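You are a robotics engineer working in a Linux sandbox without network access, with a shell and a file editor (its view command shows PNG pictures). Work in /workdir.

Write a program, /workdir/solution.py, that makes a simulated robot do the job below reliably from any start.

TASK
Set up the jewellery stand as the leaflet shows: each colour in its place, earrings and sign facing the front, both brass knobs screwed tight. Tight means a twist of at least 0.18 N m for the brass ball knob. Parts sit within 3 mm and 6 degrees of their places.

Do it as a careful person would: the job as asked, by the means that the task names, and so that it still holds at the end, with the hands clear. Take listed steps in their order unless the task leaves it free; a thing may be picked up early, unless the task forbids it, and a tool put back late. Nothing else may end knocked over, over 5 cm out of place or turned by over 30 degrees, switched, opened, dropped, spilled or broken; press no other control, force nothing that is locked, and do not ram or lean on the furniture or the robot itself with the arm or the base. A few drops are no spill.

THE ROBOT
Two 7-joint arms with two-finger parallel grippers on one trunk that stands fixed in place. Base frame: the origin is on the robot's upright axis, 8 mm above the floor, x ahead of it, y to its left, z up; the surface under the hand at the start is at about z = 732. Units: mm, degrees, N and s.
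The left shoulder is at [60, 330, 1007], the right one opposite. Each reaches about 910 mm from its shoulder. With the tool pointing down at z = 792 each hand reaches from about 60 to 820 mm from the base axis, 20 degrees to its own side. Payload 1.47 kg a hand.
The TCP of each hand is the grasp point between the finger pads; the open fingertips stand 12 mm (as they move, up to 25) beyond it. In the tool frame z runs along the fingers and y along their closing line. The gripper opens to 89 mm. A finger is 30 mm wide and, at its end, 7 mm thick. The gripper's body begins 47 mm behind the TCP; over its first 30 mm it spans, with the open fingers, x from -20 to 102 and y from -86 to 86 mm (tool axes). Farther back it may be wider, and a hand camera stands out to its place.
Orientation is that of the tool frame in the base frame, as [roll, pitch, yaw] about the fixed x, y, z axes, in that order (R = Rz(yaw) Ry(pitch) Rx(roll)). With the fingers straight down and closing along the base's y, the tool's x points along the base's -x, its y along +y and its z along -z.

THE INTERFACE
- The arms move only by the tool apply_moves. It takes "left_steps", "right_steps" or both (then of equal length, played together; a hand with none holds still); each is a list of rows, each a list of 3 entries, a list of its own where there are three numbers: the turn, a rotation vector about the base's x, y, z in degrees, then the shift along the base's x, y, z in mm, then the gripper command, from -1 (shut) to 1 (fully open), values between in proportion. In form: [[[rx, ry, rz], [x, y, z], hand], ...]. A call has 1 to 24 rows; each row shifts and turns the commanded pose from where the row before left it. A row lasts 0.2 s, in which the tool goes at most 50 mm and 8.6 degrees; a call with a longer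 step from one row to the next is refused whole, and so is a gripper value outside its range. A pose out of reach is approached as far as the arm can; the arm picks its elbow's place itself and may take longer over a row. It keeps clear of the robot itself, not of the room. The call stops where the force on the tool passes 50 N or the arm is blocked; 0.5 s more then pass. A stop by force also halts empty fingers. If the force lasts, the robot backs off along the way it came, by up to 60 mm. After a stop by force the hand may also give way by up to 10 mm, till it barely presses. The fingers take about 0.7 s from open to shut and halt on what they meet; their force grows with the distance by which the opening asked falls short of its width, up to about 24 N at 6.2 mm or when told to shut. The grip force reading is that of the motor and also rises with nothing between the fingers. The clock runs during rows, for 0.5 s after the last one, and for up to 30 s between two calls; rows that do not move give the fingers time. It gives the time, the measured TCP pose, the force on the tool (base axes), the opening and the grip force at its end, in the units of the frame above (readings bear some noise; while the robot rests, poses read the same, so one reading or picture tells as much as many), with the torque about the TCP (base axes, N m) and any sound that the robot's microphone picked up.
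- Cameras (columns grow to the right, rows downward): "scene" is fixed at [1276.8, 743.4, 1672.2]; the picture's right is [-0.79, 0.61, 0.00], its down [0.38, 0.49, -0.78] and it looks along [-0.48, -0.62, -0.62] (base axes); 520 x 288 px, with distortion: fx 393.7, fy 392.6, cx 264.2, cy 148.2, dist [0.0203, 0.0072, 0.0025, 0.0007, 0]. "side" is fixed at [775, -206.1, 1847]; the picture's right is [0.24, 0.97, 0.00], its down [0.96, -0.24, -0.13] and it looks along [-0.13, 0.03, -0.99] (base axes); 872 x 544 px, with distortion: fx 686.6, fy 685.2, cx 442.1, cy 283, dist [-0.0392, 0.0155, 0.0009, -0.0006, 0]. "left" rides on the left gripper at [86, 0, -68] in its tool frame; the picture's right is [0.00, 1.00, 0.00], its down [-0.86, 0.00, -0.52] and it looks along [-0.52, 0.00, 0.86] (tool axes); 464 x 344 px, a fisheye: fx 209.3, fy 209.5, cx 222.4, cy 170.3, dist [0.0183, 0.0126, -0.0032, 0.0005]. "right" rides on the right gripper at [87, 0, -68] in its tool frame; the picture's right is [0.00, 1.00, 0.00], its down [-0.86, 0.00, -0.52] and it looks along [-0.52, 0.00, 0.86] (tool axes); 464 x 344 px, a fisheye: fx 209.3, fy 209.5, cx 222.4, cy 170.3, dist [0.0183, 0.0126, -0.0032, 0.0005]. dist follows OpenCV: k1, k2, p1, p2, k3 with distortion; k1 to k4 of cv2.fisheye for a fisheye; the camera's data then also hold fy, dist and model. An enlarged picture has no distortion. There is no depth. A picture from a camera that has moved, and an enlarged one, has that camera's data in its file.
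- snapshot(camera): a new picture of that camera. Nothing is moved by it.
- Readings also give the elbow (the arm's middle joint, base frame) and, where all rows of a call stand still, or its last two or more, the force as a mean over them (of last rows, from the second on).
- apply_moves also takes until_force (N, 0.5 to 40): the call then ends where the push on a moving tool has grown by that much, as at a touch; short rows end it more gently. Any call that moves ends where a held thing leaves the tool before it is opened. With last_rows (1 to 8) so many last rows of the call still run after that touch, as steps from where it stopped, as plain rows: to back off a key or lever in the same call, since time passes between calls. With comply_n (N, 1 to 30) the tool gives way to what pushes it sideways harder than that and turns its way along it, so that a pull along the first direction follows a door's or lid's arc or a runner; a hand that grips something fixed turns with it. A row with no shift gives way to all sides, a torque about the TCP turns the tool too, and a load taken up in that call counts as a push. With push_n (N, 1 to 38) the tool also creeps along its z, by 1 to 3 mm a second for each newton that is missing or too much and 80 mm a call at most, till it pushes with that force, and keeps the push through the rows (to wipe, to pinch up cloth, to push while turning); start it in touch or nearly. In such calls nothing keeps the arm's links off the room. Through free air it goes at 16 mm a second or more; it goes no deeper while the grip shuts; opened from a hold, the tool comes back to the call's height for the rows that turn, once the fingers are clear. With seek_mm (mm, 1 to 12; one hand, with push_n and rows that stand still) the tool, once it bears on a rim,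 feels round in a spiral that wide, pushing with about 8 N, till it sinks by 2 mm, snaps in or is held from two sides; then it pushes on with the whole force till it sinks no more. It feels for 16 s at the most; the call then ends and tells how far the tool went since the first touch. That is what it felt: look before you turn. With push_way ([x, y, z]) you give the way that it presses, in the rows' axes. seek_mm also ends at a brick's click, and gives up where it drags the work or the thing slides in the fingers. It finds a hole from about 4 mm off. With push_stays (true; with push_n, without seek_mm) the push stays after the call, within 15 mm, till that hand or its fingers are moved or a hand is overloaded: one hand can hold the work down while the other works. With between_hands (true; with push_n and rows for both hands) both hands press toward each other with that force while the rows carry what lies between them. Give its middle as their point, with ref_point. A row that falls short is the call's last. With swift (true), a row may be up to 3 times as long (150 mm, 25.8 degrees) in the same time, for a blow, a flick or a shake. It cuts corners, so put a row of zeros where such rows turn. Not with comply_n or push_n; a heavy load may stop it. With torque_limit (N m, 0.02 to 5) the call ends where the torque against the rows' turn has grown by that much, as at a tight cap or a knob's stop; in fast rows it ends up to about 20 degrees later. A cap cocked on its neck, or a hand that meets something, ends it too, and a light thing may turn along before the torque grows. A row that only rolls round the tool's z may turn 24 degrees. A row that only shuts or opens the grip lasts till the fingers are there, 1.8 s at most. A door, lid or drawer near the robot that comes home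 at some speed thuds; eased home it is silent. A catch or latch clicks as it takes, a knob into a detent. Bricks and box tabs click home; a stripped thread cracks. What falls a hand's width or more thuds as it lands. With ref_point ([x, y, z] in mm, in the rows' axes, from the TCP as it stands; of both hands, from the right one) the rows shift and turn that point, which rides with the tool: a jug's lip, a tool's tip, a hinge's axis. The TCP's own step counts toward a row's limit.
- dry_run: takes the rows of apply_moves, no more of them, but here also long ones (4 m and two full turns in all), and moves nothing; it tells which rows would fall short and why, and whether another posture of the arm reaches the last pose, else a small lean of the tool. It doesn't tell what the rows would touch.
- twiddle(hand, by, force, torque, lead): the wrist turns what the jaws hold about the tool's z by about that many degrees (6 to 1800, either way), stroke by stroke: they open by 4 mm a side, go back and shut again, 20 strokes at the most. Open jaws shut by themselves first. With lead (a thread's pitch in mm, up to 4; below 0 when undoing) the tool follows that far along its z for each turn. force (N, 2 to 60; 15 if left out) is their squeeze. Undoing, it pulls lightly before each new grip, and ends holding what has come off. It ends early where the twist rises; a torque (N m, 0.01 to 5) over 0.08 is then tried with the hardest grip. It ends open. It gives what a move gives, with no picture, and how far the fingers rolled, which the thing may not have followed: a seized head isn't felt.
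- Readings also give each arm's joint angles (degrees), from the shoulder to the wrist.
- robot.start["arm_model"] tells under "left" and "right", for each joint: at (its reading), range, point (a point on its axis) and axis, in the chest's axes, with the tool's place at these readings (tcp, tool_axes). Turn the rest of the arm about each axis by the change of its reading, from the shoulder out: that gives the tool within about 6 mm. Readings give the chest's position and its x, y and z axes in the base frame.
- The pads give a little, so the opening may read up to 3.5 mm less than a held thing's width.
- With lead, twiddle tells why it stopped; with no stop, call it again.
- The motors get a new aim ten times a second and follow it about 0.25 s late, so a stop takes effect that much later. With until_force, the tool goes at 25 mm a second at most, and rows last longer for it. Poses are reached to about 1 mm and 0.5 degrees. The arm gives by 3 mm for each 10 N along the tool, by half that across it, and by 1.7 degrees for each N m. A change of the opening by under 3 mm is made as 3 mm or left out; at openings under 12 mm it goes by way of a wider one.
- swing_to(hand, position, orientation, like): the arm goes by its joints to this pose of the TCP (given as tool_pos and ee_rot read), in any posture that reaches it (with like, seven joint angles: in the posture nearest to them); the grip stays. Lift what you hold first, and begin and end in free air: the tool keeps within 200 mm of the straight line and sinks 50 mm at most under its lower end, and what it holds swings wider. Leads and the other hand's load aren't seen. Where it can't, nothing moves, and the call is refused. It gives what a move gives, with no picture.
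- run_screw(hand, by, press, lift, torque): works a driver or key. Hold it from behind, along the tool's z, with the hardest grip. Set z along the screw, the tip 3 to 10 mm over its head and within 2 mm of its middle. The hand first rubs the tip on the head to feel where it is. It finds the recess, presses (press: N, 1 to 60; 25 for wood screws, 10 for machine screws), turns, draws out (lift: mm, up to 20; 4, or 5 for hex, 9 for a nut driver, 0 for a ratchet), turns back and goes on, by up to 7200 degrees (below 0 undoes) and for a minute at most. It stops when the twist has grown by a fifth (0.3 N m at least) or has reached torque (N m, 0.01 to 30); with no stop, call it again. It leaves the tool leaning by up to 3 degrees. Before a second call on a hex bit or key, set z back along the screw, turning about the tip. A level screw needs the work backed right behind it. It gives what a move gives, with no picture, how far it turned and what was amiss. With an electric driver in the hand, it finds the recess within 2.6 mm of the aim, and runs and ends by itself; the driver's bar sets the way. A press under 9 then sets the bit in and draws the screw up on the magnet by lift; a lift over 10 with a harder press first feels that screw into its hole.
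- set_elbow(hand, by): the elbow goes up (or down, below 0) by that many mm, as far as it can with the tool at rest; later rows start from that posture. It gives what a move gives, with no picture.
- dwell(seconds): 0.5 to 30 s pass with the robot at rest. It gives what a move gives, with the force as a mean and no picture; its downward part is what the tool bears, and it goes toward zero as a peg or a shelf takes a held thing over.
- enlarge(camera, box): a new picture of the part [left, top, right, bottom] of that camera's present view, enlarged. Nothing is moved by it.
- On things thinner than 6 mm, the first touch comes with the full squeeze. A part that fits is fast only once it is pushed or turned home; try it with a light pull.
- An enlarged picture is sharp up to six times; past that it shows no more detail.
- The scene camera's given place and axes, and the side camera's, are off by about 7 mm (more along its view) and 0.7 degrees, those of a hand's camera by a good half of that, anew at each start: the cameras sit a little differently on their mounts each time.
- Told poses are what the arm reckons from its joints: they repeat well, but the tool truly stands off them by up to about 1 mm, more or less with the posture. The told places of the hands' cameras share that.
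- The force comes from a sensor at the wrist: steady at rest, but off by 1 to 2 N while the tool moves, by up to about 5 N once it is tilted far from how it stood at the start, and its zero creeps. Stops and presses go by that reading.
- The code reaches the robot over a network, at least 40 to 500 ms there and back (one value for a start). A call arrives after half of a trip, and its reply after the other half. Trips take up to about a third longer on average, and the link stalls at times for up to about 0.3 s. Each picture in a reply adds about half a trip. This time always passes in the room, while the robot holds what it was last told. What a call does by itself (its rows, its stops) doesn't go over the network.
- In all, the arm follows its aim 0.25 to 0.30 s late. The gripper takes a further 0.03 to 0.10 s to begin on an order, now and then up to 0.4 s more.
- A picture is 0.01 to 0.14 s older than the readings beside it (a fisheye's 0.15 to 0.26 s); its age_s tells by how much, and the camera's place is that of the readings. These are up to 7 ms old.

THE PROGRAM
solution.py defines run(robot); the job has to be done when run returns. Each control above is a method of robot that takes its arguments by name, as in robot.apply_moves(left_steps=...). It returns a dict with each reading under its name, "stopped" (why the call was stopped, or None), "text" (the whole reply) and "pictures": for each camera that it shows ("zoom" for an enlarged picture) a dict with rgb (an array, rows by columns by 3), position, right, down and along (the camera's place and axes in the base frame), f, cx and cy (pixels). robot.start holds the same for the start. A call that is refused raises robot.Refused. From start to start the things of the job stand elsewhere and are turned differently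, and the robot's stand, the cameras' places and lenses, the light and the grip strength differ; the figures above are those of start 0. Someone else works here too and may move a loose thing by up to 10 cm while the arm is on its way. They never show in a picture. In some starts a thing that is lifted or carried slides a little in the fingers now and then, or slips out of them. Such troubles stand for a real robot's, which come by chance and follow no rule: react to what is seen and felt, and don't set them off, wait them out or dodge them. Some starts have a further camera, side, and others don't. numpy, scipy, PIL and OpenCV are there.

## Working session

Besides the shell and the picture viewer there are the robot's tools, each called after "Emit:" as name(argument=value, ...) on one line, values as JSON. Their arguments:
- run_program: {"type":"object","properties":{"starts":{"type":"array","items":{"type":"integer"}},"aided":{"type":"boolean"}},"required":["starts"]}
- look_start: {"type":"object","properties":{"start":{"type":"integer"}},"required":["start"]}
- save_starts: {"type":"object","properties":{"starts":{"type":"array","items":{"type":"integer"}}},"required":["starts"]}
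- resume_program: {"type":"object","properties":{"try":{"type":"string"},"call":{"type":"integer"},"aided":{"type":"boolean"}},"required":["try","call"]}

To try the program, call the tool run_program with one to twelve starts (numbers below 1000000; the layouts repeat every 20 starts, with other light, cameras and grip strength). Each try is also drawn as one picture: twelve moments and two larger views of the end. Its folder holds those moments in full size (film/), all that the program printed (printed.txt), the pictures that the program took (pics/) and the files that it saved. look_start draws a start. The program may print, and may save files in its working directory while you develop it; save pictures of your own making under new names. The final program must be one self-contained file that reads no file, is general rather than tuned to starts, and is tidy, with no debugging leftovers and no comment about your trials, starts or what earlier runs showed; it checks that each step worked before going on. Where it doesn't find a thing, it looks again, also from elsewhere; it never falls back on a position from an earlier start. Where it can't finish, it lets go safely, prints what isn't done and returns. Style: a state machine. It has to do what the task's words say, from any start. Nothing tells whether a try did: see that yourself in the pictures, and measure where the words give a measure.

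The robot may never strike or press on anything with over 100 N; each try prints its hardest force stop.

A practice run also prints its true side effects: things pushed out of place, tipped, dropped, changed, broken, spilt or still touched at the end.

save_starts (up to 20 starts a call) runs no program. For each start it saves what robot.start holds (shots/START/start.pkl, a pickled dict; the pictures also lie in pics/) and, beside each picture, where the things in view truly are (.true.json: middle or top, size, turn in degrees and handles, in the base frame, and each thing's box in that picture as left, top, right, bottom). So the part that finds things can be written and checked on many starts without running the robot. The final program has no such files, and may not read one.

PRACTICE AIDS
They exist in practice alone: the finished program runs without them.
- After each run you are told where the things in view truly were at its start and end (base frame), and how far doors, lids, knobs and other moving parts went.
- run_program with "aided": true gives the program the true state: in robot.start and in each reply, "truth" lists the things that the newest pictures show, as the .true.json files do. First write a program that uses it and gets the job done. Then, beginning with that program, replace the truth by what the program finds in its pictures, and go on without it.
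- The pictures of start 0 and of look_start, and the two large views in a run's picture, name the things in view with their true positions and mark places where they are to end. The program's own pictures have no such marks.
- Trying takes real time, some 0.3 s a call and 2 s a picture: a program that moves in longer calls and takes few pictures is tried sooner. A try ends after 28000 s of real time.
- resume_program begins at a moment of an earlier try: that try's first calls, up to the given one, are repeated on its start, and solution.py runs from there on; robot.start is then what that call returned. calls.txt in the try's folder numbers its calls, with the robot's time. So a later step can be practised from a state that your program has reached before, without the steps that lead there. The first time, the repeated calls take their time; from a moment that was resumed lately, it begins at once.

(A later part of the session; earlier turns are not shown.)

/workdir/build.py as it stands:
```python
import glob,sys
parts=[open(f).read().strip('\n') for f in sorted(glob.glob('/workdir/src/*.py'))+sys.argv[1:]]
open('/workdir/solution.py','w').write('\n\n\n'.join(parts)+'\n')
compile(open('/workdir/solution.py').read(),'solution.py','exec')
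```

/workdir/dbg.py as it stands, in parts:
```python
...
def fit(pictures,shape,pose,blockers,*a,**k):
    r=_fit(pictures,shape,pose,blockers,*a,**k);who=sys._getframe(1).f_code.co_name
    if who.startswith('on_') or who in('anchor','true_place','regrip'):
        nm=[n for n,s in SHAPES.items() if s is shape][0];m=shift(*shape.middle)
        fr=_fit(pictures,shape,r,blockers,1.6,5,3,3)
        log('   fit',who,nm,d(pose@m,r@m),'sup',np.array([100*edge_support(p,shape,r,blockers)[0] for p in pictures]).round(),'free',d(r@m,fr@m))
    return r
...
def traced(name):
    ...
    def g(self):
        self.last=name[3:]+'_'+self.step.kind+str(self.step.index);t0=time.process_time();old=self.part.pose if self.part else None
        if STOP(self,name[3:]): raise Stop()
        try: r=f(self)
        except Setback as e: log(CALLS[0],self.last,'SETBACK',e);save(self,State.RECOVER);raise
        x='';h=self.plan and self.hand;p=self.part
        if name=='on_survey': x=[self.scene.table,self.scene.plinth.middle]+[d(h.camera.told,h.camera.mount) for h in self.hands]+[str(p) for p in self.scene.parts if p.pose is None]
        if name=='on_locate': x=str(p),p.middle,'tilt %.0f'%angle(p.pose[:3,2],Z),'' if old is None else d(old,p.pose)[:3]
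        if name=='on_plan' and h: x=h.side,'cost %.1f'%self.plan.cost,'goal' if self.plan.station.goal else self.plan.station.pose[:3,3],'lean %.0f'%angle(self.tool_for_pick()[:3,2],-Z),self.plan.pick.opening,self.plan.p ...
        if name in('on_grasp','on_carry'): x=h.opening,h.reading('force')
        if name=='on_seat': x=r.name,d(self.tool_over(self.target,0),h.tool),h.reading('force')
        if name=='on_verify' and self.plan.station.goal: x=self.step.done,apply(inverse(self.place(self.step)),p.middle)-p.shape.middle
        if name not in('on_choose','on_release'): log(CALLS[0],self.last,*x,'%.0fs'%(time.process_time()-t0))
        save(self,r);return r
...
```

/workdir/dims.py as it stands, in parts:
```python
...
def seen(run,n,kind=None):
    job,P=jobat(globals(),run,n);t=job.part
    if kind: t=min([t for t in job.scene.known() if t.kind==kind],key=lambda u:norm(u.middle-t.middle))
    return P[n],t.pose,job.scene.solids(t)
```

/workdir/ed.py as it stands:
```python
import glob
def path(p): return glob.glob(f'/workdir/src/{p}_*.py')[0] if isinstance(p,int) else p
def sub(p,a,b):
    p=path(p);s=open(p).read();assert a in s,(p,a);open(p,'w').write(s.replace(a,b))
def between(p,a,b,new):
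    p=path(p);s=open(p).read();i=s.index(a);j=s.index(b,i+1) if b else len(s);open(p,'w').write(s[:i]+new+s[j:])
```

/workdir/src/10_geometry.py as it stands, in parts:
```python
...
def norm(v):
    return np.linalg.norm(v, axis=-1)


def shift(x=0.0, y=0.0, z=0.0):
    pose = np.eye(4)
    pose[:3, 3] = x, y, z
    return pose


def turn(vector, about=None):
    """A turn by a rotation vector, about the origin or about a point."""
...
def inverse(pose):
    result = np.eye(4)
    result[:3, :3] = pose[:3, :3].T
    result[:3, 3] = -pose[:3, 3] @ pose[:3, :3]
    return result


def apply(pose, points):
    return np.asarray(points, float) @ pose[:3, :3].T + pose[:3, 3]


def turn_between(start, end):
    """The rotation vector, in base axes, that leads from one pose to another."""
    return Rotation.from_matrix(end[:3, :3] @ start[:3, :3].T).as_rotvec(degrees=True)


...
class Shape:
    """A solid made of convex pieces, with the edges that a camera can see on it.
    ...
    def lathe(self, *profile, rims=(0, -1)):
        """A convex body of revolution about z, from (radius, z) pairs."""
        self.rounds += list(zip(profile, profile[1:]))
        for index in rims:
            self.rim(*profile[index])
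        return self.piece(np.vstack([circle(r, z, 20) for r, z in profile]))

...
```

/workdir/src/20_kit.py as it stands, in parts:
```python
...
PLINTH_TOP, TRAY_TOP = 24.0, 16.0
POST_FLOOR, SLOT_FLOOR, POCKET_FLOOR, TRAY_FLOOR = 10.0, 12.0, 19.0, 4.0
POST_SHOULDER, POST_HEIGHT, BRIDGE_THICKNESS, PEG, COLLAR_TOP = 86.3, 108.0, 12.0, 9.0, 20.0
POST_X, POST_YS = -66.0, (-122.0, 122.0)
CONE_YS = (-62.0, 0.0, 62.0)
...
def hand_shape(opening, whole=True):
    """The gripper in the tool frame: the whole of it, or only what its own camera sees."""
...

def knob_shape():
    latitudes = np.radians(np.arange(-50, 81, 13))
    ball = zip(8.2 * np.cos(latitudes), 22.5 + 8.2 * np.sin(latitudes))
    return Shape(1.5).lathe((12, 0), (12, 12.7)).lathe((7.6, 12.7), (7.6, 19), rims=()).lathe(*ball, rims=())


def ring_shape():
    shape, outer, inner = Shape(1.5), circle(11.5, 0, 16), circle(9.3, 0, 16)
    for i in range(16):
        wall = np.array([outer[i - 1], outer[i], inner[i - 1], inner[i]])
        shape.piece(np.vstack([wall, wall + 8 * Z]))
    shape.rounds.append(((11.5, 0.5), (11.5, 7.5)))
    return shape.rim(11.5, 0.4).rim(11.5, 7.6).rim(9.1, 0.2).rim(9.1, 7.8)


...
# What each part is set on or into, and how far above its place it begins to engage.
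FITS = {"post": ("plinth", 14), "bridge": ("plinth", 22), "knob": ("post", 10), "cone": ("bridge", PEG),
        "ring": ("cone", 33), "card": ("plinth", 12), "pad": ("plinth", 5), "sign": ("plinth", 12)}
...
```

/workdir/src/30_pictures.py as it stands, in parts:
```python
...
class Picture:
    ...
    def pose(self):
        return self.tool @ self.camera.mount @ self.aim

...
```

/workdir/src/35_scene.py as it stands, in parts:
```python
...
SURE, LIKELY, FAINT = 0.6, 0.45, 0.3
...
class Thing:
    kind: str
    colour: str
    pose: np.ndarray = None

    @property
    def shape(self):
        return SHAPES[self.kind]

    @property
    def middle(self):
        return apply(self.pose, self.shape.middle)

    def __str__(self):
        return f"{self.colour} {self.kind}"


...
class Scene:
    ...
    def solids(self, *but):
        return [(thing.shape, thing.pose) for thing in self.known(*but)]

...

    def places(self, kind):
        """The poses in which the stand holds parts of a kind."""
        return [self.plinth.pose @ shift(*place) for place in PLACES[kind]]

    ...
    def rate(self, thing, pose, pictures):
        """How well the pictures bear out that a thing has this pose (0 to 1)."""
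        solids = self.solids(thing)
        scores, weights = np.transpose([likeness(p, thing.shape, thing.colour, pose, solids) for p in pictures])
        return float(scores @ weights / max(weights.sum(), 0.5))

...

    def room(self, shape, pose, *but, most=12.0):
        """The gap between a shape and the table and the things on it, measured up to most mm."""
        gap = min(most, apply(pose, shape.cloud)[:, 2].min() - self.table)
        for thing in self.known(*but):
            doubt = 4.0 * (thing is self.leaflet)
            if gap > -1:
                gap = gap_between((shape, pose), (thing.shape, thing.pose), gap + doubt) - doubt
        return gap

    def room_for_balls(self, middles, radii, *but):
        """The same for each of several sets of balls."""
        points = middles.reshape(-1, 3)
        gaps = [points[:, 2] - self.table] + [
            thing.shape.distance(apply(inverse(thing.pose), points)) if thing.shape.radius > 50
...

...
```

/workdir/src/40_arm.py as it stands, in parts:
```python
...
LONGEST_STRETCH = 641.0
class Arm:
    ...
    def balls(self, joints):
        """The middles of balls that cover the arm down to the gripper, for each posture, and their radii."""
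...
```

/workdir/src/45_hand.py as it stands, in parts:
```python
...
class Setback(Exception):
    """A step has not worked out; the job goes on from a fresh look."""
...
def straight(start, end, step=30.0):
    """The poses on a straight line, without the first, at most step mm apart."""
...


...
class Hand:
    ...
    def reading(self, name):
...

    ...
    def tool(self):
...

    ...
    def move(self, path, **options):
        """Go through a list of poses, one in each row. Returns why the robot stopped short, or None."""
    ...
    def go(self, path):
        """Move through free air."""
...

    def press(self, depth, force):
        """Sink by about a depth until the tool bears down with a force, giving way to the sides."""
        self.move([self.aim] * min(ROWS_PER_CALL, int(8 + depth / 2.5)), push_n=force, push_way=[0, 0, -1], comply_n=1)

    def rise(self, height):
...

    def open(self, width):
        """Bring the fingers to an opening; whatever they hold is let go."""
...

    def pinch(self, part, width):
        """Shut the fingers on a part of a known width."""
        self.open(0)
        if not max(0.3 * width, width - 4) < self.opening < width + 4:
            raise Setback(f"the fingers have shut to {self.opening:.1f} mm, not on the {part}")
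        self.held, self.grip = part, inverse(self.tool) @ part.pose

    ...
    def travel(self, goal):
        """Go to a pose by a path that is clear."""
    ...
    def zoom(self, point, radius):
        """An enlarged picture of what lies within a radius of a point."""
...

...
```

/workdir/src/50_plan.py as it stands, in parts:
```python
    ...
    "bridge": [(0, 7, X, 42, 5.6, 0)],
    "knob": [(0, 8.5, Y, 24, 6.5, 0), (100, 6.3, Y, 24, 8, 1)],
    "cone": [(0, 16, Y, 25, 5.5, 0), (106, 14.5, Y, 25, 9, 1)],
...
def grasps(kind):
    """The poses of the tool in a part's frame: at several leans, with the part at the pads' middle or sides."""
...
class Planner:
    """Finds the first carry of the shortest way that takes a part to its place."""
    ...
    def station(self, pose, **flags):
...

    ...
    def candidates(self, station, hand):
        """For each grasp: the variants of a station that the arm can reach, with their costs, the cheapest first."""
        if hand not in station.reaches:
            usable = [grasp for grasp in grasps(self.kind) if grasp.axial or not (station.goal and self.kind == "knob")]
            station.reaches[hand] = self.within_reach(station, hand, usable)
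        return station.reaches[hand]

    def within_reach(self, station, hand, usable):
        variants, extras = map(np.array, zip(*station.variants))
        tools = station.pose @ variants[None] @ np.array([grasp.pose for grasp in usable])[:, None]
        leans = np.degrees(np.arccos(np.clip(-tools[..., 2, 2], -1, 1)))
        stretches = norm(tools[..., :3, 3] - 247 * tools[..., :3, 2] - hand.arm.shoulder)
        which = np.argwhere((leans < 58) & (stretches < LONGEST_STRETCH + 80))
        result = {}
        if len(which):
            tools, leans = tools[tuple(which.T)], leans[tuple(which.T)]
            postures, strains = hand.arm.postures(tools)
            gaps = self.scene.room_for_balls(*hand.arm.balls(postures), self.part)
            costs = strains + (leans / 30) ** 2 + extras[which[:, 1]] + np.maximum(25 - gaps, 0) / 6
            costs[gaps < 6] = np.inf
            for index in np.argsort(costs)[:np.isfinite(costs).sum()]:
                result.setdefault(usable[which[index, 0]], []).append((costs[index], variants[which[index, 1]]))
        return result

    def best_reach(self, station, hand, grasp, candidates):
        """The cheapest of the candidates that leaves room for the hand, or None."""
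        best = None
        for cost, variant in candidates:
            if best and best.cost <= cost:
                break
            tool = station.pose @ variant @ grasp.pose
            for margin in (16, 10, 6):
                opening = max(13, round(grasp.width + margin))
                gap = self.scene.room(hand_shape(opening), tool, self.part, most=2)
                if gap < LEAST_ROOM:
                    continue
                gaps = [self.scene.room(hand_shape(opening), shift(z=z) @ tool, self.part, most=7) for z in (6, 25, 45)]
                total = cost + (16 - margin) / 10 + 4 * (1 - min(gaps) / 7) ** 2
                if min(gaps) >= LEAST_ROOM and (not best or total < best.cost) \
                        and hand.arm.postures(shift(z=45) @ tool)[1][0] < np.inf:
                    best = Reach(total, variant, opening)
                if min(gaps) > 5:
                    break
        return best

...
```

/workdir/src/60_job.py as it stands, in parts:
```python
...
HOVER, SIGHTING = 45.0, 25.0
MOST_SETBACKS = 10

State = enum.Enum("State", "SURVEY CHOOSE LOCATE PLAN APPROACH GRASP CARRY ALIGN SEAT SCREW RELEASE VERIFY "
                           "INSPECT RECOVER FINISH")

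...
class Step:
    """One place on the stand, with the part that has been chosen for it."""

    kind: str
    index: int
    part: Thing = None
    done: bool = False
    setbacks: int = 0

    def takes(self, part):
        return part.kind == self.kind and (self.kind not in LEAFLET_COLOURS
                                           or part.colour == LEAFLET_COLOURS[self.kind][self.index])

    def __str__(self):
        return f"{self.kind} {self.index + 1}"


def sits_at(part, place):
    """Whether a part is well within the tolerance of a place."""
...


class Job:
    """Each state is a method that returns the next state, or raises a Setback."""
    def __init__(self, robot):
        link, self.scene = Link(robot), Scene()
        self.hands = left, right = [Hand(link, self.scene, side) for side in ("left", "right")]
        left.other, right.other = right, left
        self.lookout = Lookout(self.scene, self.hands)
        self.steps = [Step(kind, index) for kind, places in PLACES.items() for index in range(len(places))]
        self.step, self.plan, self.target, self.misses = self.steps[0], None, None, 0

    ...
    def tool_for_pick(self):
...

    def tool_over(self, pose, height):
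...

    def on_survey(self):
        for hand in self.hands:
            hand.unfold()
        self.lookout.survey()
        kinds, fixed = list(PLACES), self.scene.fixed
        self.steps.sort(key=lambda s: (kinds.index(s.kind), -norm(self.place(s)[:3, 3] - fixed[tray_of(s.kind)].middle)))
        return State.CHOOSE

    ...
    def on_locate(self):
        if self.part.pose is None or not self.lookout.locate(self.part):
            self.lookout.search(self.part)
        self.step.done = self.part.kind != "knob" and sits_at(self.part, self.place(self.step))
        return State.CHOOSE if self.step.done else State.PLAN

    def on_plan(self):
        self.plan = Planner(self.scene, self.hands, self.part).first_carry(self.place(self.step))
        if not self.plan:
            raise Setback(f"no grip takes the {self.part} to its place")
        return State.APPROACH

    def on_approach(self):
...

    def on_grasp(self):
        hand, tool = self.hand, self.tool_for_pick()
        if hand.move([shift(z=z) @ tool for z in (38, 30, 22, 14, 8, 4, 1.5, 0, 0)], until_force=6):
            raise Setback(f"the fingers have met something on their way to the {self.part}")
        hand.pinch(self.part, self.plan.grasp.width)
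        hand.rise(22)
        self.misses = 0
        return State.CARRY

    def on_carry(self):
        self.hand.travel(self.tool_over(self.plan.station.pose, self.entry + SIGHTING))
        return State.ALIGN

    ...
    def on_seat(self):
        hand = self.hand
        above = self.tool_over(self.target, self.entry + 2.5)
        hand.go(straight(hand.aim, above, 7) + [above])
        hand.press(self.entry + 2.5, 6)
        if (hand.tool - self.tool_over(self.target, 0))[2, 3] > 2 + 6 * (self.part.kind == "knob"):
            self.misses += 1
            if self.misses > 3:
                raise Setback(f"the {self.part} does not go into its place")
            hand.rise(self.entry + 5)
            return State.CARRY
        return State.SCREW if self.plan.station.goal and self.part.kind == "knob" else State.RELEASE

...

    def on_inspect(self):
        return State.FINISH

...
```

View /workdir/v/a.png

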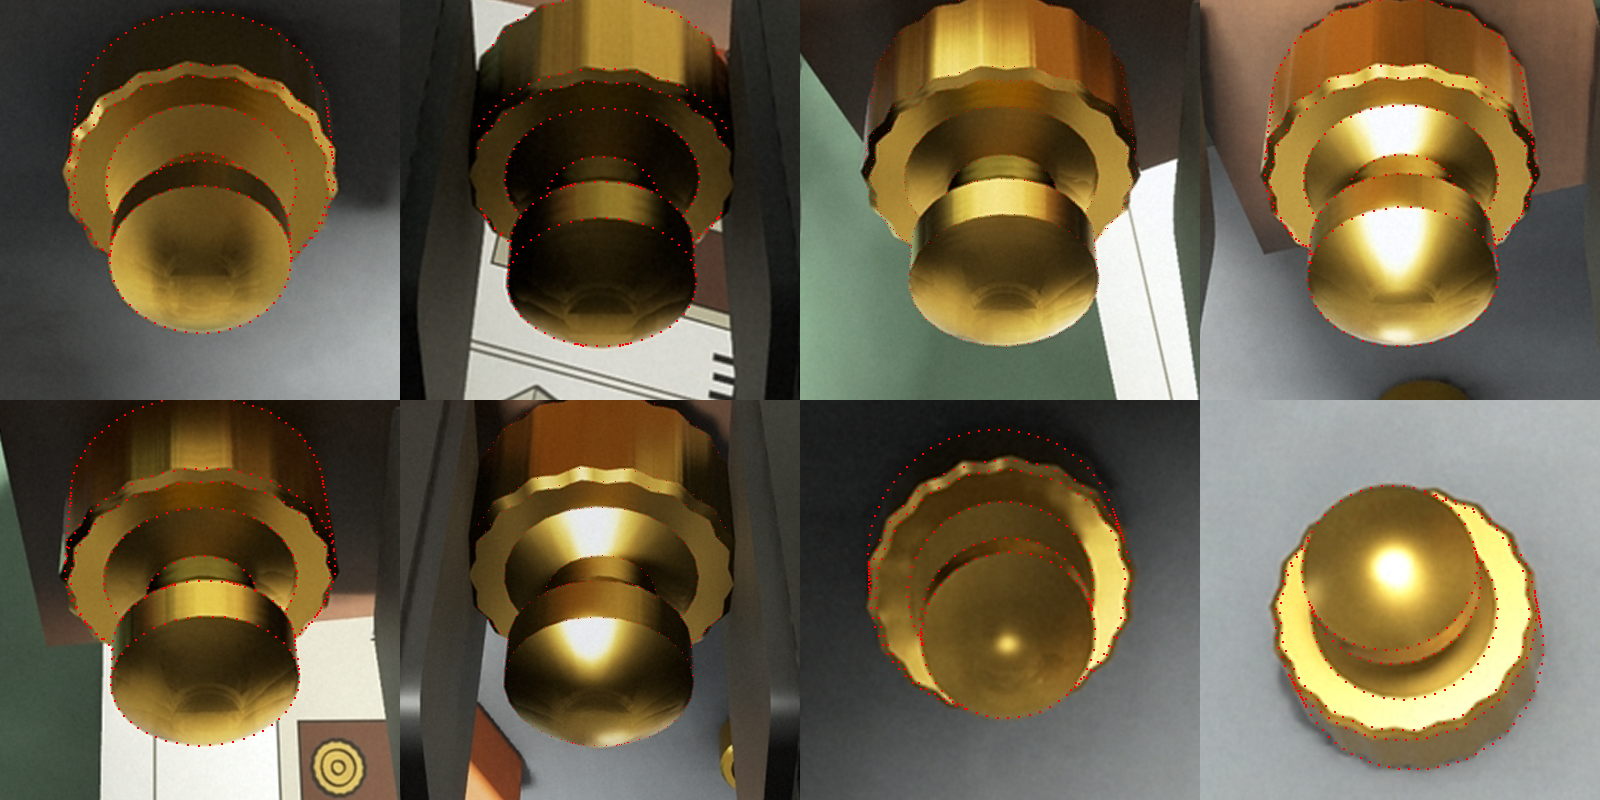

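```bash
cd /workdir && python3 - <<'E'
from ed import *
between(20,'def knob_shape','def ring_shape','''def knob_shape():
    shape = Shape(1.5).lathe((12.65, 0.4), (12.65, 11), (12, 12), rims=(0, 1, 2)).lathe((9, 12), (5, 14), rims=(0,))
    return shape.lathe((5, 14), (5, 17), rims=()).lathe((5, 17), (8, 20), (8, 24), (4.5, 27.2), (1, 29.5), rims=(1, 2))


''')
sub(20,'= 10.0, 12.0, 19.0, 4.0','= 9.5, 12.0, 19.0, 4.0')
sub(20,'= 86.3, 108.0,','= 86.3, 107.5,')
sub(20,'"bridge": ("plinth", 22), "knob": ("post", 10)','"bridge": ("plinth", 21), "knob": ("post", 9)')
sub(50,'(0, 8.5, Y, 24, 6.5, 0), (100, 6.3, Y, 24, 8, 1)','(0, 8.5, Y, 25, 6, 0), (100, 6.3, Y, 25, 8, 1)')
between(50,'        if hand not in station.reaches','    def best_reach','''        if hand not in station.reaches:
            station.reaches[hand] = self.within_reach(station, hand, grasps(self.kind))
        return station.reaches[hand]

    def within_reach(self, station, hand, usable):
        variants, extras = map(np.array, zip(*station.variants))
        tools = station.pose @ variants[None] @ np.array([grasp.pose for grasp in usable])[:, None]
        leans = np.degrees(np.arccos(np.clip(-tools[..., 2, 2], -1, 1)))
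        stretches = norm(tools[..., :3, 3] - 247 * tools[..., :3, 2] - hand.arm.shoulder)
        which = np.argwhere((leans < 58) & (stretches < LONGEST_STRETCH + 80))
        result = {}
        if len(which):
            tools, leans = tools[tuple(which.T)], leans[tuple(which.T)]
            postures, strains = hand.arm.postures(tools)
            gaps = self.scene.room_for_balls(*hand.arm.balls(postures), self.part)
            costs = strains + (leans / 30) ** 2 + extras[which[:, 1]] + np.maximum(25 - gaps, 0) / 6
            costs[gaps < 6] = np.inf
            for index in np.argsort(costs)[:np.isfinite(costs).sum()]:
                result.setdefault(usable[which[index, 0]], []).append((costs[index], variants[which[index, 1]]))
        return result

''')
open(path(50),'a').write('''
    def stroke(self, place):
        """The hand, the grasp and the run of yaws with which a knob at its place is screwed on fastest."""
        yaws, options = np.arange(0, -720, -7.5), []
        for hand, grasp in itertools.product(self.hands, [grasp for grasp in grasps(self.kind) if grasp.upright]):
            tools = [place @ turn(yaw * Z) @ grasp.pose for yaw in yaws[:48]]
            postures, strains = hand.arm.postures(tools)
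            free = (strains < np.inf) & (self.scene.room_for_balls(*hand.arm.balls(postures), self.part) > 12)
            for index in np.flatnonzero(free):
                free[index] = self.scene.room(hand_shape(grasp.width + 14), tools[index], self.part, most=1) > 0
            run = []
            for index, yaw in enumerate(yaws):
                smooth = abs(postures[index % 48, 6] - postures[index % 48 - 1, 6]) < 30
                run = (run * int(smooth) + [yaw]) * int(free[index % 48])
                options.append((len(run) * (1 + 2 * grasp.axial) - 4 * grasp.cost, hand, grasp, run))
        _, hand, grasp, run = max(options, key=lambda option: option[0])
        if len(run) < 4:
            raise Setback("no hand has room to turn the knob")
        return hand, grasp, run[::3] if grasp.axial else run
''')
sub(60,'    done: bool = False\n','    tight: bool = False\n    done: bool = False\n')
sub(60,'MOST_SETBACKS = 10\n','MOST_SETBACKS = 10\nTIGHT = 0.24  # N m, a third more than the task asks for\n')
sub(60,'SEAT SCREW RELEASE VERIFY "\n                           "INSPECT','SEAT RELEASE VERIFY "\n                           "SCREW TIGHTEN INSPECT')
sub(60,'self.step, self.plan, self.target, self.misses = self.steps[0], None, None, 0','self.step, self.hand, self.plan, self.target, self.stroke, self.misses = self.steps[0], None, None, None, [], 0')
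between(60,'    @property\n    def hand','    def place','')
sub(60,'''        self.step.done = self.part.kind != "knob" and sits_at(self.part, self.place(self.step))
        return State.CHOOSE if self.step.done else State.PLAN
''','''        return self.judge(State.PLAN)
''')
sub(60,'    def on_survey','''    def judge(self, otherwise):
        """The state that follows from where the part has just been seen."""
        step, place = self.step, self.place(self.step)
        if step.kind == "knob":
            threaded = norm(apply(inverse(place), self.part.pose[:3, 3]) - 2 * Z) < 4.5
            if threaded and not step.tight:
                return State.SCREW
            step.done = threaded
        else:
            step.done = sits_at(self.part, place)
        return State.CHOOSE if step.done else otherwise

    def on_survey''')
sub(60,'''        return State.APPROACH
''','''        self.hand = self.plan.hand
        return State.APPROACH
''')
between(60,'    def on_grasp','    def on_carry','''    def on_grasp(self):
        self.hand.lower_to(self.tool_for_pick())
        self.hand.pinch(self.part, self.plan.grasp.width)
        self.hand.rise(22)
        self.misses = 0
        return State.CARRY

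''')
sub(45,'    def press(self','''    def lower_to(self, tool):
        """Come down from above on a part, feeling for anything in the way."""
        heights = [z for z in (38, 30, 22, 14, 8, 4, 1.5, 0, 0) if z <= max(0, (self.aim - tool)[2, 3])]
        if self.move([shift(z=z) @ tool for z in heights], until_force=6):
            raise Setback("the fingers have met something on their way down")

    def twist(self, axis_point):
        """The torque (N m) with which the fingers turn something clockwise about an upright axis."""
        return self.reading("wrist_torque")[2] + np.cross(self.tool[:3, 3] - axis_point, self.reading("force"))[2] / 1000

    def press(self''')
between(60,'        if (hand.tool - self.tool_over','    def on_inspect','''        if (hand.tool - self.tool_over(self.target, 0))[2, 3] > 2 + 3.7 * (self.part.kind == "knob"):
            self.misses += 1
            if self.misses > 3:
                raise Setback(f"the {self.part} does not go into its place")
            hand.rise(self.entry + 5)
            return State.CARRY
        return State.RELEASE

    def on_release(self):
        self.hand.open(self.plan.put.opening)
        self.hand.rise(HOVER)
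        self.part.pose = self.target @ self.plan.put.variant
        return State.VERIFY if self.plan.station.goal else State.LOCATE

    def on_verify(self):
        scene, part = self.scene, self.part
        pictures = [self.hand.zoom(part.middle, part.shape.radius + 15)]
        part.pose = fit(pictures, part.shape, part.pose, scene.solids(part), 4, 3, 3, 3)
        return self.judge(State.LOCATE) if scene.rate(part, part.pose, pictures) > LIKELY else State.LOCATE

    def on_screw(self):
        """Run the knob down its thread, stroke by stroke, until it resists."""
        place = self.place(self.step)
        place[:2, 3] = (place[:2, 3] + self.part.pose[:2, 3]) / 2
        self.hand, grasp, yaws = Planner(self.scene, self.hands, self.part).stroke(place)
        hand, self.target = self.hand, place
        self.stroke = [place @ turn(yaw * Z) @ grasp.pose for yaw in yaws]
        hand.open(KNOB_OPENING)
        hand.travel(shift(z=HOVER) @ self.stroke[0])
        hand.lower_to(self.stroke[0])
        for _ in range(int(THREAD_TURNS * 1.5 * 360 / (yaws[0] - yaws[-1]))):
            hand.shut_on(self.part, grasp.width)
            resists = hand.move(self.stroke, torque_limit=0.12)
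            here = np.argmin([norm(turn_between(tool, hand.tool)) for tool in self.stroke])
            hand.open(KNOB_OPENING)
            hand.go(straight(hand.aim, self.stroke[here]) + self.stroke[here::-1])
            if resists:
                return State.TIGHTEN
        raise Setback("the knob turns without getting tight")

    def on_tighten(self):
        """Turn the knob on in small steps, until the wrist feels enough of a twist."""
        hand, axis_point = self.hand, self.target[:3, 3]
        slack, most = hand.twist(axis_point), 0.0
        hand.shut_on(self.part, KNOB_WIDTH)
        for yaw in np.arange(2.5, min(41, 7.5 * len(self.stroke) - 7), 2.5):
            hand.go([turn(-yaw * Z, axis_point) @ self.stroke[0]] * 2)
            most = max(most, hand.twist(axis_point) - slack)
            if most >= TIGHT:
                break
        print(f"{self.step}: turned with {most:.2f} N m")
        self.step.tight, self.part.pose = most >= TIGHT, self.target
        hand.open(KNOB_OPENING)
        hand.rise(HOVER)
        if not self.step.tight:
            raise Setback("the knob is not yet tight")
        return State.VERIFY

''')
sub(60,'TIGHT = ','KNOB_OPENING = KNOB_WIDTH + 12\nTIGHT = ')
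sub(20,'POST_X, POST_YS =','KNOB_WIDTH, THREAD_TURNS = 25, 6\nPOST_X, POST_YS =')
between(45,'    def pinch','    def room','''    def shut_on(self, part, width):
        """Shut the fingers on a part of a known width."""
        self.open(0)
        if not max(0.3 * width, width - 4) < self.opening < width + 4:
            raise Setback(f"the fingers have shut to {self.opening:.1f} mm, not on the {part}")

    def pinch(self, part, width):
        self.shut_on(part, width)
        self.held, self.grip = part, inverse(self.tool) @ part.pose

''')
sub('dbg.py','h=self.plan and self.hand','h=self.hand')
sub('dbg.py',"x=h.opening,h.reading('force')","x=h.opening,h.reading('grasp_force'),h.reading('force')")
sub('dbg.py',"if name=='on_verify' and self.plan.station.goal","if name=='on_verify'")
E
cat > x.py <<'E'
_plan=Job.on_plan
def on_plan(self):
    try: return _plan(self)
    except Setback:
        print('SKIP',self.step);self.step.done=True;return State.CHOOSE
Job.on_plan=on_plan
E
sed -i "s/if name=='on_plan' and h:/if name=='on_plan' and self.plan:/" dbg.py
python3 build.py dbg.py x.py; cat o0.txt o1.txt
```

```text
20 poR0 poR0 brR1 knR0 knR0 coR0 coR0 coXXXX riL1 riL0 riXXXX caL4R7 caR3 caL3 paL0R2 paL8 paL3 siL3 13s
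26 poR2 poR0 brXXXX knR5L1 knR1R0 coXXXX coR13R1 coR9R1 riL1 riL1 riXXXX caXXXX caL4 caL3 paXXXX paXXXX paL4 siL3 61s
42 poR1 poR0 brXXXX knR2L2 knR0 coR0 coR0 coR9R0 riL3 riL2 riL1 caXXXX caR4 caXXXX paL2R6 paL1R6 paL2R9 siL7 5s
44 poR1 poR0 brXXXX knXXXX knR0 coR1 coR0 coXXXX riL1 riL1 riL0 caL4R7 caL4 caL3 paL5R5 paL4R5 paL4 siL3 7s
47 poR1 poR0 brR2 knR2L1 knR0 coR1 coR0 coR10R0 riL0 riL0 riL0 caL3R6 caL4 caL3 paL1R3 paL4 paL2 siL2 5s
49 poR0 poR0 brR1 knR0 knR0 coR0 coR1 coR10R0 riL2 riL1 riL1 caXXXX caXXXX caL4 paL3R0 paL4R0 paL7 siL4 4s
51 poR2 poR0 brR3 knXXXX knR0 coR10R1 coXXXX coXXXX riR4 riL3 riL3 caXXXX caR4 caL4 paL5 paL5 paL3 siL3 7s
53 poR0L0 poR0 brXXXX knR1L1 knR1 coR4 coR2 coR1 riL0 riL0 riL0 caL3 caL3 caL3 paL3 paL1 paL1 siL1 3s
56 poR2 poR0 brR1 knR0L1 knR0 coR1 coR0 coR8R0 riL0 riL0 riL0 caL4 caL3 caL3 paL4 paL2 paL1 siL2 5s
58 poR0 poR0 brR1 knR0 knR0 coR0 coR1 coR2 riL2 riL1 riL0 caXXXX caR3 caL4 paL1R2 paL1R2 paL7 siL4 3s
21 poR1 poR0 brXXXX knR1L7L0 knR1 coR1 coR4 coR9R0 riL1 riL0 riL9L0 caXXXX caL4 caL3 paL5R4 paL5 paL2 siL2 14s
35 poR2 poR0 brXXXX knR5L0 knR1R0 coXXXX coXXXX coR10R0 riL0 riL0 riL0 caL3R8 caL4 caL3 paL3R4 paL3 paL2 siL2 7s
43 poR1 poR1 brXXXX knR5L0 knR2R0 coR1 coR1 coXXXX riL1 riL0 riL0 caXXXX caL4 caL3 paL0R6 paL5 paL2 siL2 4s
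45 poR1 poR0 brR1 knR0L3 knR0 coR0 coR8R0 coR10R0 riL0 riL0 riL0 caL3R6 caL3 caL3 paL6 paL2 paL1 siL2 7s
48 poR1L1 poR0 brXXXX knR1L3 knR1L4 coR3 coL2 coR2 riL0 riL0 riL7 caXXXX caL4 caL3 paL6 paL2 paL2 siL2 6s
50 poR0 poR0 brR1 knR0 knR14R0 coR0 coR1 coR1 riL1 riL0 riL0 caL4R7 caR3 caL3 paL0R3 paL5 paL2 siL2 5s
52 poR8 poR0 brXXXX knR0L2 knXXXX coR3 coL1 coR8R1 riL0 riL0 riL1 caXXXX caL3 caL3 paL6 paL4 paL2 siL3 16s
54 poR1L0 poR1 brXXXX knXXXX knR2L2 coL5 coR2 coR8R2 riL0 riL0 riL0 caL3 caL3 caL3 paL6 paL1 paL1 siL1 5s
57 poR1 poR0 brXXXX knR7L0 knR1R0 coR1 coR0 coR0 riL1 riL0 riL0 caXXXX caL4 caL3 paL2R8 paL6 paL2 siL2 4s
59 poR1 poR0 brXXXX knR1 knR0 coR0 coR8R0 coR8R0 riL1 riL0 riL0 caL4R7 caL4 caL3 paL2R2 paL5 paL2 siL2 5s
```

Emit:
run_program(starts=[56,45,47,50])

```text
start 56: the program ran to its end; ended at 165 s after 73 calls; force stops 0; side effects: jw post1 is still touched; picture: runs/024_start56/film.png
truly, at the start (base frame, mm): cream display plinth middle [677.0, 51.0, 744.0], turned 88.0 degrees; square brass post middle [603.0, -408.0, 790.0], turned 91.0 degrees; square brass post middle [603.0, -348.0, 790.0], turned 91.0 degrees; walnut bridge middle [731.0, -292.0, 762.0], turned 91.0 degrees; grey ring cone middle [524.0, -408.0, 758.0], turned 157.0 degrees; wide gold ring middle [660.0, 334.0, 752.0], turned 88.0 degrees; pink earring card middle [602.0, 472.0, 769.0], turned 88.0 degrees; green brooch pad middle [742.0, 390.0, 759.0], turned 110.0 degrees; grey ring cone middle [529.0, -335.0, 758.0], turned 103.0 degrees; wide red ring middle [662.0, 386.0, 752.0], turned 88.0 degrees; blue earring card middle [596.0, 296.0, 769.0], turned 88.0 degrees; purple brooch pad middle [739.0, 464.0, 759.0], turned 88.0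 degrees; grey ring cone middle [585.0, -113.0, 751.0], turned -19.0 degrees; wide teal ring middle [658.0, 282.0, 752.0], turned 88.0 degrees; yellow earring card middle [599.0, 384.0, 769.0], turned 88.0 degrees; orange brooch pad middle [732.0, 294.0, 759.0], turned 88.0 degrees
truly, at the end (base frame, mm): cream display plinth middle [677.0, 51.0, 744.0], turned 88.0 degrees; square brass post middle [616.0, 176.0, 796.0], turned 87.0 degrees; square brass post middle [404.0, -602.0, 1041.0], turned 61.0 degrees; walnut bridge middle [731.0, -292.0, 762.0], turned 91.0 degrees; grey ring cone middle [524.0, -408.0, 758.0], turned 157.0 degrees; wide gold ring middle [660.0, 334.0, 752.0], turned 88.0 degrees; pink earring card middle [602.0, 472.0, 769.0], turned 88.0 degrees; green brooch pad middle [742.0, 390.0, 759.0], turned 110.0 degrees; grey ring cone middle [529.0, -335.0, 758.0], turned 103.0 degrees; wide red ring middle [662.0, 386.0, 752.0], turned 88.0 degrees; blue earring card middle [596.0, 296.0, 769.0], turned 88.0 degrees; purple brooch pad middle [739.0, 464.0, 759.0], turned 88.0 degrees; grey ring cone middle [585.0, -113.0, 751.0], turned -19.0 degrees; wide teal ring middle [658.0, 282.0, 752.0], turned 88.0 degrees; yellow earring card middle [599.0, 384.0, 769.0], turned 88.0 degrees; orange brooch pad middle [732.0, 294.0, 759.0], turned 88.0 degrees
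post 1: the right arm finds no clear way
Not done: post 1, bridge 1, knob 2, knob 1, cone 3, cone 2, cone 1, ring 1, ring 2, ring 3, card 1, card 2, card 3, pad 1, pad 2, pad 3, sign 1
real 215 s, cpu 56 s

start 45: the program ran to its end; ended at 1065 s after 468 calls; force stops 0; side effects: jw cone0 on the floor; picture: runs/024_start45/film.png
truly, at the start (base frame, mm): cream display plinth middle [654.0, -16.0, 748.0], turned 82.0 degrees; square brass post middle [595.0, -472.0, 795.0], turned 90.0 degrees; square brass post middle [595.0, -412.0, 795.0], turned 90.0 degrees; walnut bridge middle [724.0, -357.0, 766.0], turned 90.0 degrees; grey ring cone middle [612.0, -563.0, 746.0], turned 178.0 degrees; wide gold ring middle [671.0, 277.0, 756.0], turned 86.0 degrees; pink earring card middle [619.0, 418.0, 773.0], turned 86.0 degrees; green brooch pad middle [744.0, 339.0, 764.0], turned -176.0 degrees; grey ring cone middle [510.0, -449.0, 746.0], turned -103.0 degrees; wide red ring middle [675.0, 329.0, 756.0], turned 86.0 degrees; blue earring card middle [606.0, 242.0, 773.0], turned 86.0 degrees; purple brooch pad middle [756.0, 404.0, 764.0], turned 86.0 degrees; grey ring cone middle [523.0, -262.0, 763.0], turned 42.0 degrees; wide teal ring middle [667.0, 225.0, 756.0], turned 86.0 degrees; yellow earring card middle [613.0, 330.0, 773.0], turned 86.0 degrees; orange brooch pad middle [742.0, 235.0, 764.0], turned 86.0 degrees
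truly, at the end (base frame, mm): cream display plinth middle [621.0, -200.0, 748.0], turned 100.0 degrees; square brass post middle [535.0, -89.0, 801.0], turned -170.0 degrees; square brass post middle [590.0, -334.0, 813.0], turned 93.0 degrees; walnut bridge middle [562.0, -205.0, 845.0], turned -78.0 degrees; grey ring cone middle [494.0, -777.0, 12.0], turned 29.0 degrees; wide gold ring middle [671.0, 277.0, 756.0], turned 86.0 degrees; pink earring card middle [619.0, 418.0, 773.0], turned 86.0 degrees; green brooch pad middle [744.0, 339.0, 764.0], turned -176.0 degrees; grey ring cone middle [510.0, -449.0, 746.0], turned -103.0 degrees; wide red ring middle [675.0, 329.0, 756.0], turned 86.0 degrees; blue earring card middle [606.0, 242.0, 773.0], turned 86.0 degrees; purple brooch pad middle [756.0, 404.0, 764.0], turned 86.0 degrees; grey ring cone middle [522.0, -262.0, 763.0], turned 41.0 degrees; wide teal ring middle [667.0, 225.0, 756.0], turned 86.0 degrees; yellow earring card middle [613.0, 330.0, 773.0], turned 86.0 degrees; orange brooch pad middle [742.0, 235.0, 764.0], turned 86.0 degrees
knob 2: turned with 0.04 N m
knob 2: the knob is not yet tight
knob 2: turned with 0.30 N m
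knob 1: the gold knob does not go into its place
knob 1: the gold knob has slipped out of the fingers
knob 1: the gold knob is nowhere to be seen
SKIP knob 1
cone 3: the grey cone is no longer where it was
cone 3: the grey cone is no longer where it was
cone 3: the grey cone is no longer where it was
cone 3: the grey cone is no longer where it was
cone 3: the grey cone is no longer where it was
cone 3: the grey cone is no longer where it was
cone 3: the grey cone is no longer where it was
cone 3: the grey cone is no longer where it was
cone 3: the grey cone is no longer where it was
cone 3: the grey cone is no longer where it was
cone 3: the grey cone is no longer where it was
Not done: cone 3, cone 2, cone 1, ring 1, ring 2, ring 3, card 1, card 2, card 3, pad 1, pad 2, pad 3, sign 1
real 1193 s, cpu 226 s

start 47: the program ran to its end; ended at 598 s after 283 calls; force stops 0; side effects: jw board tipped; jw board on the floor; jw knob0 on the floor; jw cone0 on the floor; jw cone2 on the floor; picture: runs/024_start47/film.png
truly, at the start (base frame, mm): cream display plinth middle [687.0, -4.0, 752.0], turned 87.0 degrees; square brass post middle [641.0, -459.0, 799.0], turned 91.0 degrees; square brass post middle [640.0, -399.0, 799.0], turned 91.0 degrees; walnut bridge middle [768.0, -342.0, 770.0], turned 91.0 degrees; grey ring cone middle [639.0, -339.0, 774.0], turned 91.0 degrees; wide gold ring middle [681.0, 284.0, 760.0], turned 91.0 degrees; pink earring card middle [616.0, 419.0, 777.0], turned 91.0 degrees; green brooch pad middle [755.0, 333.0, 768.0], turned 91.0 degrees; grey ring cone middle [589.0, -395.0, 767.0], turned 95.0 degrees; wide red ring middle [680.0, 336.0, 760.0], turned 91.0 degrees; blue earring card middle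 [619.0, 243.0, 777.0], turned 91.0 degrees; purple brooch pad middle [753.0, 418.0, 768.0], turned 91.0 degrees; grey ring cone middle [685.0, -549.0, 750.0], turned -125.0 degrees; wide teal ring middle [667.0, 231.0, 760.0], turned -17.0 degrees; yellow earring card middle [618.0, 331.0, 777.0], turned 91.0 degrees; orange brooch pad middle [756.0, 248.0, 768.0], turned 91.0 degrees
truly, at the end (base frame, mm): cream display plinth middle [640.0, -452.0, 752.0], turned 114.0 degrees; square brass post middle [740.0, -496.0, 771.0], turned 103.0 degrees; square brass post middle [639.0, -238.0, 755.0], turned -146.0 degrees; walnut bridge middle [738.0, -319.0, 761.0], turned 122.0 degrees; grey ring cone middle [701.0, -797.0, 16.0], turned -114.0 degrees; wide gold ring middle [681.0, 284.0, 760.0], turned 91.0 degrees; pink earring card middle [616.0, 419.0, 777.0], turned 91.0 degrees; green brooch pad middle [755.0, 333.0, 768.0], turned 91.0 degrees; grey ring cone middle [439.0, -484.0, 750.0], turned 86.0 degrees; wide red ring middle [680.0, 336.0, 760.0], turned 91.0 degrees; blue earring card middle [619.0, 243.0, 777.0], turned 91.0 degrees; purple brooch pad middle [753.0, 418.0, 768.0], turned 91.0 degrees; grey ring cone middle [730.0, -751.0, 16.0], turned 107.0 degrees; wide teal ring middle [667.0, 231.0, 760.0], turned -17.0 degrees; yellow earring card middle [618.0, 331.0, 777.0], turned 91.0 degrees; orange brooch pad middle [756.0, 248.0, 768.0], turned 91.0 degrees
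bridge 1: the walnut bridge does not go into its place
bridge 1: the walnut bridge has slipped out of the fingers
knob 2: the gold knob does not go into its place
knob 2: the gold knob has slipped out of the fingers
knob 2: the fingers have met something on their way down
knob 2: the fingers have met something on their way down
knob 2: the fingers have met something on their way down
knob 2: the fingers have met something on their way down
knob 2: the fingers have met something on their way down
knob 2: the fingers have met something on their way down
knob 2: the fingers have met something on their way down
knob 2: the fingers have met something on their way down
knob 2: the fingers have met something on their way down
Not done: knob 2, knob 1, cone 3, cone 2, cone 1, ring 1, ring 2, ring 3, card 1, card 2, card 3, pad 1, pad 2, pad 3, sign 1
real 726 s, cpu 163 s

start 50: the program ran to its end; ended at 793 s after 392 calls; force stops 0; side effects: jw card1 is still touched; picture: runs/024_start50/film.png
truly, at the start (base frame, mm): cream display plinth middle [670.0, -35.0, 755.0], turned 94.0 degrees; square brass post middle [621.0, -499.0, 801.0], turned 94.0 degrees; square brass post middle [617.0, -439.0, 801.0], turned 94.0 degrees; walnut bridge middle [741.0, -376.0, 773.0], turned 94.0 degrees; grey ring cone middle [562.0, -363.0, 769.0], turned -176.0 degrees; wide gold ring middle [623.0, 245.0, 763.0], turned 94.0 degrees; pink earring card middle [551.0, 376.0, 780.0], turned 94.0 degrees; green brooch pad middle [704.0, 300.0, 770.0], turned 105.0 degrees; grey ring cone middle [609.0, -325.0, 776.0], turned 94.0 degrees; wide red ring middle [598.0, 310.0, 763.0], turned 27.0 degrees; blue earring card middle [563.0, 200.0, 780.0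], turned 94.0 degrees; purple brooch pad middle [687.0, 382.0, 770.0], turned 94.0 degrees; grey ring cone middle [560.0, -224.0, 769.0], turned 102.0 degrees; wide teal ring middle [608.0, 191.0, 763.0], turned 97.0 degrees; yellow earring card middle [557.0, 288.0, 780.0], turned 94.0 degrees; orange brooch pad middle [699.0, 213.0, 770.0], turned 94.0 degrees
truly, at the end (base frame, mm): cream display plinth middle [670.0, -35.0, 755.0], turned 94.0 degrees; square brass post middle [613.0, -161.0, 807.0], turned 94.0 degrees; square brass post middle [596.0, 82.0, 807.0], turned 91.0 degrees; walnut bridge middle [604.0, -39.0, 845.0], turned -86.0 degrees; grey ring cone middle [605.0, -38.0, 868.0], turned -147.0 degrees; wide gold ring middle [609.0, -102.0, 866.0], turned 51.0 degrees; pink earring card middle [667.0, -36.0, 786.0], turned 94.0 degrees; green brooch pad middle [704.0, 300.0, 770.0], turned 105.0 degrees; grey ring cone middle [601.0, 24.0, 868.0], turned 124.0 degrees; wide red ring middle [606.0, -39.0, 866.0], turned -25.0 degrees; blue earring card middle [392.0, -600.0, 1021.0], turned -30.0 degrees; purple brooch pad middle [687.0, 382.0, 770.0], turned 94.0 degrees; grey ring cone middle [608.0, -101.0, 868.0], turned 116.0 degrees; wide teal ring middle [601.0, 23.0, 866.0], turned 67.0 degrees; yellow earring card middle [556.0, 288.0, 780.0], turned 94.0 degrees; orange brooch pad middle [699.0, 213.0, 770.0], turned 94.0 degrees
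knob 2: the gold knob is no longer where it was
knob 2: turned with 0.03 N m
knob 2: the knob is not yet tight
knob 2: turned with 0.27 N m
SKIP knob 1
SKIP card 1
card 2: the blue card does not go into its place
Not done: card 2, card 3, pad 1, pad 2, pad 3, sign 1
real 940 s, cpu 85 s
```

```bash
cd /workdir && f(){ cut -c1-150 runs/$1/log.txt | sed 's/  */ /g'; }; f 024_start56 | tail -8; echo; f 024_start45 | grep -E "seat_|verify_|call|true_pl" | head -36; echo; f 024_start47 | grep -E "bridge" | head -16
```

```text
64 locate_post0 gold post [ 603.5 -348.8 789. ] tilt 0 [0.1 1.5 0.4] 0s
64 plan_post0 right cost 0.0 goal lean 0 30 30 0s
 fit on_approach post [-1.2 0.4 -0. -0. 0. 1.6] sup [76.] free [-0.3 -0.1 0.6 -0.2 1. 0.6]
67 approach_post0 0s
70 grasp_post0 14.0 25.2 [-0.1 0. -0.8] 0s
72 carry_post0 SETBACK the right arm finds no clear way
72 recover_post0 0s
73 finish_post0 0s

54 seat_post1 RELEASE [ 0.5 -0.1 0.4 -0.2 0.3 0.2] [-0.4 -1. 5.8] 0s
57 verify_post1 False [ 0.4 -2.3 -2.3] 0s
79 seat_post0 RELEASE [-0.4 0.4 0.4 -0.1 0.1 -0.2] [-1. -0.4 4.7] 0s
82 verify_post0 True [-1.5 -0.5 -1.5] 0s
99 seat_bridge0 RELEASE [ 0.6 0.9 0.1 -0.1 -0.1 0.2] [-0.1 -0.7 5.4] 0s
102 verify_bridge0 True [ 0.6 0.2 -0.1] 0s
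 fit true_place post [ 0.5 -0.5 -0. 0. 0. -0.1] sup [63. 42.] free [-0.6 -0.3 0.5 -0.5 1. -0.8]
118 seat_knob1 RELEASE [ 1.1 0.3 4.7 0.3 -0.2 -0. ] [-0.2 -0.2 5.4] 0s
121 verify_knob1 False [ 0.1 -0.4 5.4] 0s
 call 143 apply_moves stopped in row 12 (left hand): the torque grew by the amount asked; the commanded pose is now the measured one []
 call 187 apply_moves stopped in row 3 (left hand): the torque grew by the amount asked; the commanded pose is now the measured one []
194 verify_knob1 True [ 0.7 -0.4 -0.7] 0s
 fit true_place post [-0.6 -0.6 -0. 0. 0. 0.1] sup [71. 52.] free [ 0.7 0.5 2.4 -0.1 1.1 0.2]
212 seat_knob0 CARRY [-0.1 -0.8 17.3 0.1 0.1 -0. ] [ 0.1 0. -0.5] 0s
 fit true_place post [-0.7 -0.1 0. -0. -0. -0.1] sup [63. 55.] free [ 0.8 0.3 3.2 -0.8 1.5 -0.4]
218 seat_knob0 CARRY [ 0.1 0.3 17.9 -0.4 -0.3 0.1] [0.2 0.2 0.1] 0s
 fit true_place post [-0.3 0.1 -0. 0. 0. 0.1] sup [68. 60.] free [-0.4 -0.1 2.5 -0.8 2.3 -2. ]
224 seat_knob0 CARRY [-0.6 0.2 17.5 0.3 -0. -0.2] [ 0.2 0.2 -0.4] 0s
 fit true_place post [-0.9 -0.2 -0. 0. 0. -0.1] sup [71. 65.] free [-0.6 -0.3 2.9 -1.2 2.9 -2.7]
229 seat_knob0 SETBACK the gold knob does not go into its place
 call 230 apply_moves stopped in row 10 (right hand): the held thing left the tool; the commanded pose is now the measured one ['heard: thud']

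81 locate_bridge0 walnut bridge [ 768. -341.4 770. ] tilt 0 [-0.1 0.1 0. ] 1s
81 plan_bridge0 right cost 1.8 goal lean 0 58 58 0s
 fit on_approach bridge [-0.2 0.1 0. 0. 0. 0. ] sup [87.] free [-0. -0.2 0.4 -0.1 0.2 0. ]
84 approach_bridge0 0s
87 grasp_bridge0 42.0 25.9 [-0.1 -0.3 -1.1] 0s
89 carry_bridge0 42.0 25.6 [ 0.1 -0.2 -0.8] 0s
 fit on_align bridge [ 0.2 0.4 -0. 0. 0. 0.6] sup [27.] free [-0.1 -1.1 -3.7 0. -0.1 -0.6]
91 align_bridge0 0s
94 seat_bridge0 CARRY [-0.7 0.1 25.4 -0.3 0.4 0. ] [-0.1 -0.4 -0.8] 0s
95 carry_bridge0 42.0 25.4 [ 0.3 -0.2 -1. ] 0s
 fit on_align bridge [-0.2 0.3 -0. 0. -0. 0.1] sup [29.] free [-0.1 -1.1 -3.6 -0. 0. -0.6]
97 align_bridge0 0s
100 seat_bridge0 CARRY [ 0.1 -0.7 25.4 0.1 -0.1 -0. ] [ 0. 0. -0.9] 0s
101 carry_bridge0 42.0 25.5 [ 0. -0.2 -1.5] 0s
 fit on_align bridge [ 0. 0.4 -0. 0. 0. -0.1] sup [29.] free [-0.1 -1.1 -3.3 0. 0.1 -0.5]
103 align_bridge0 0s
```

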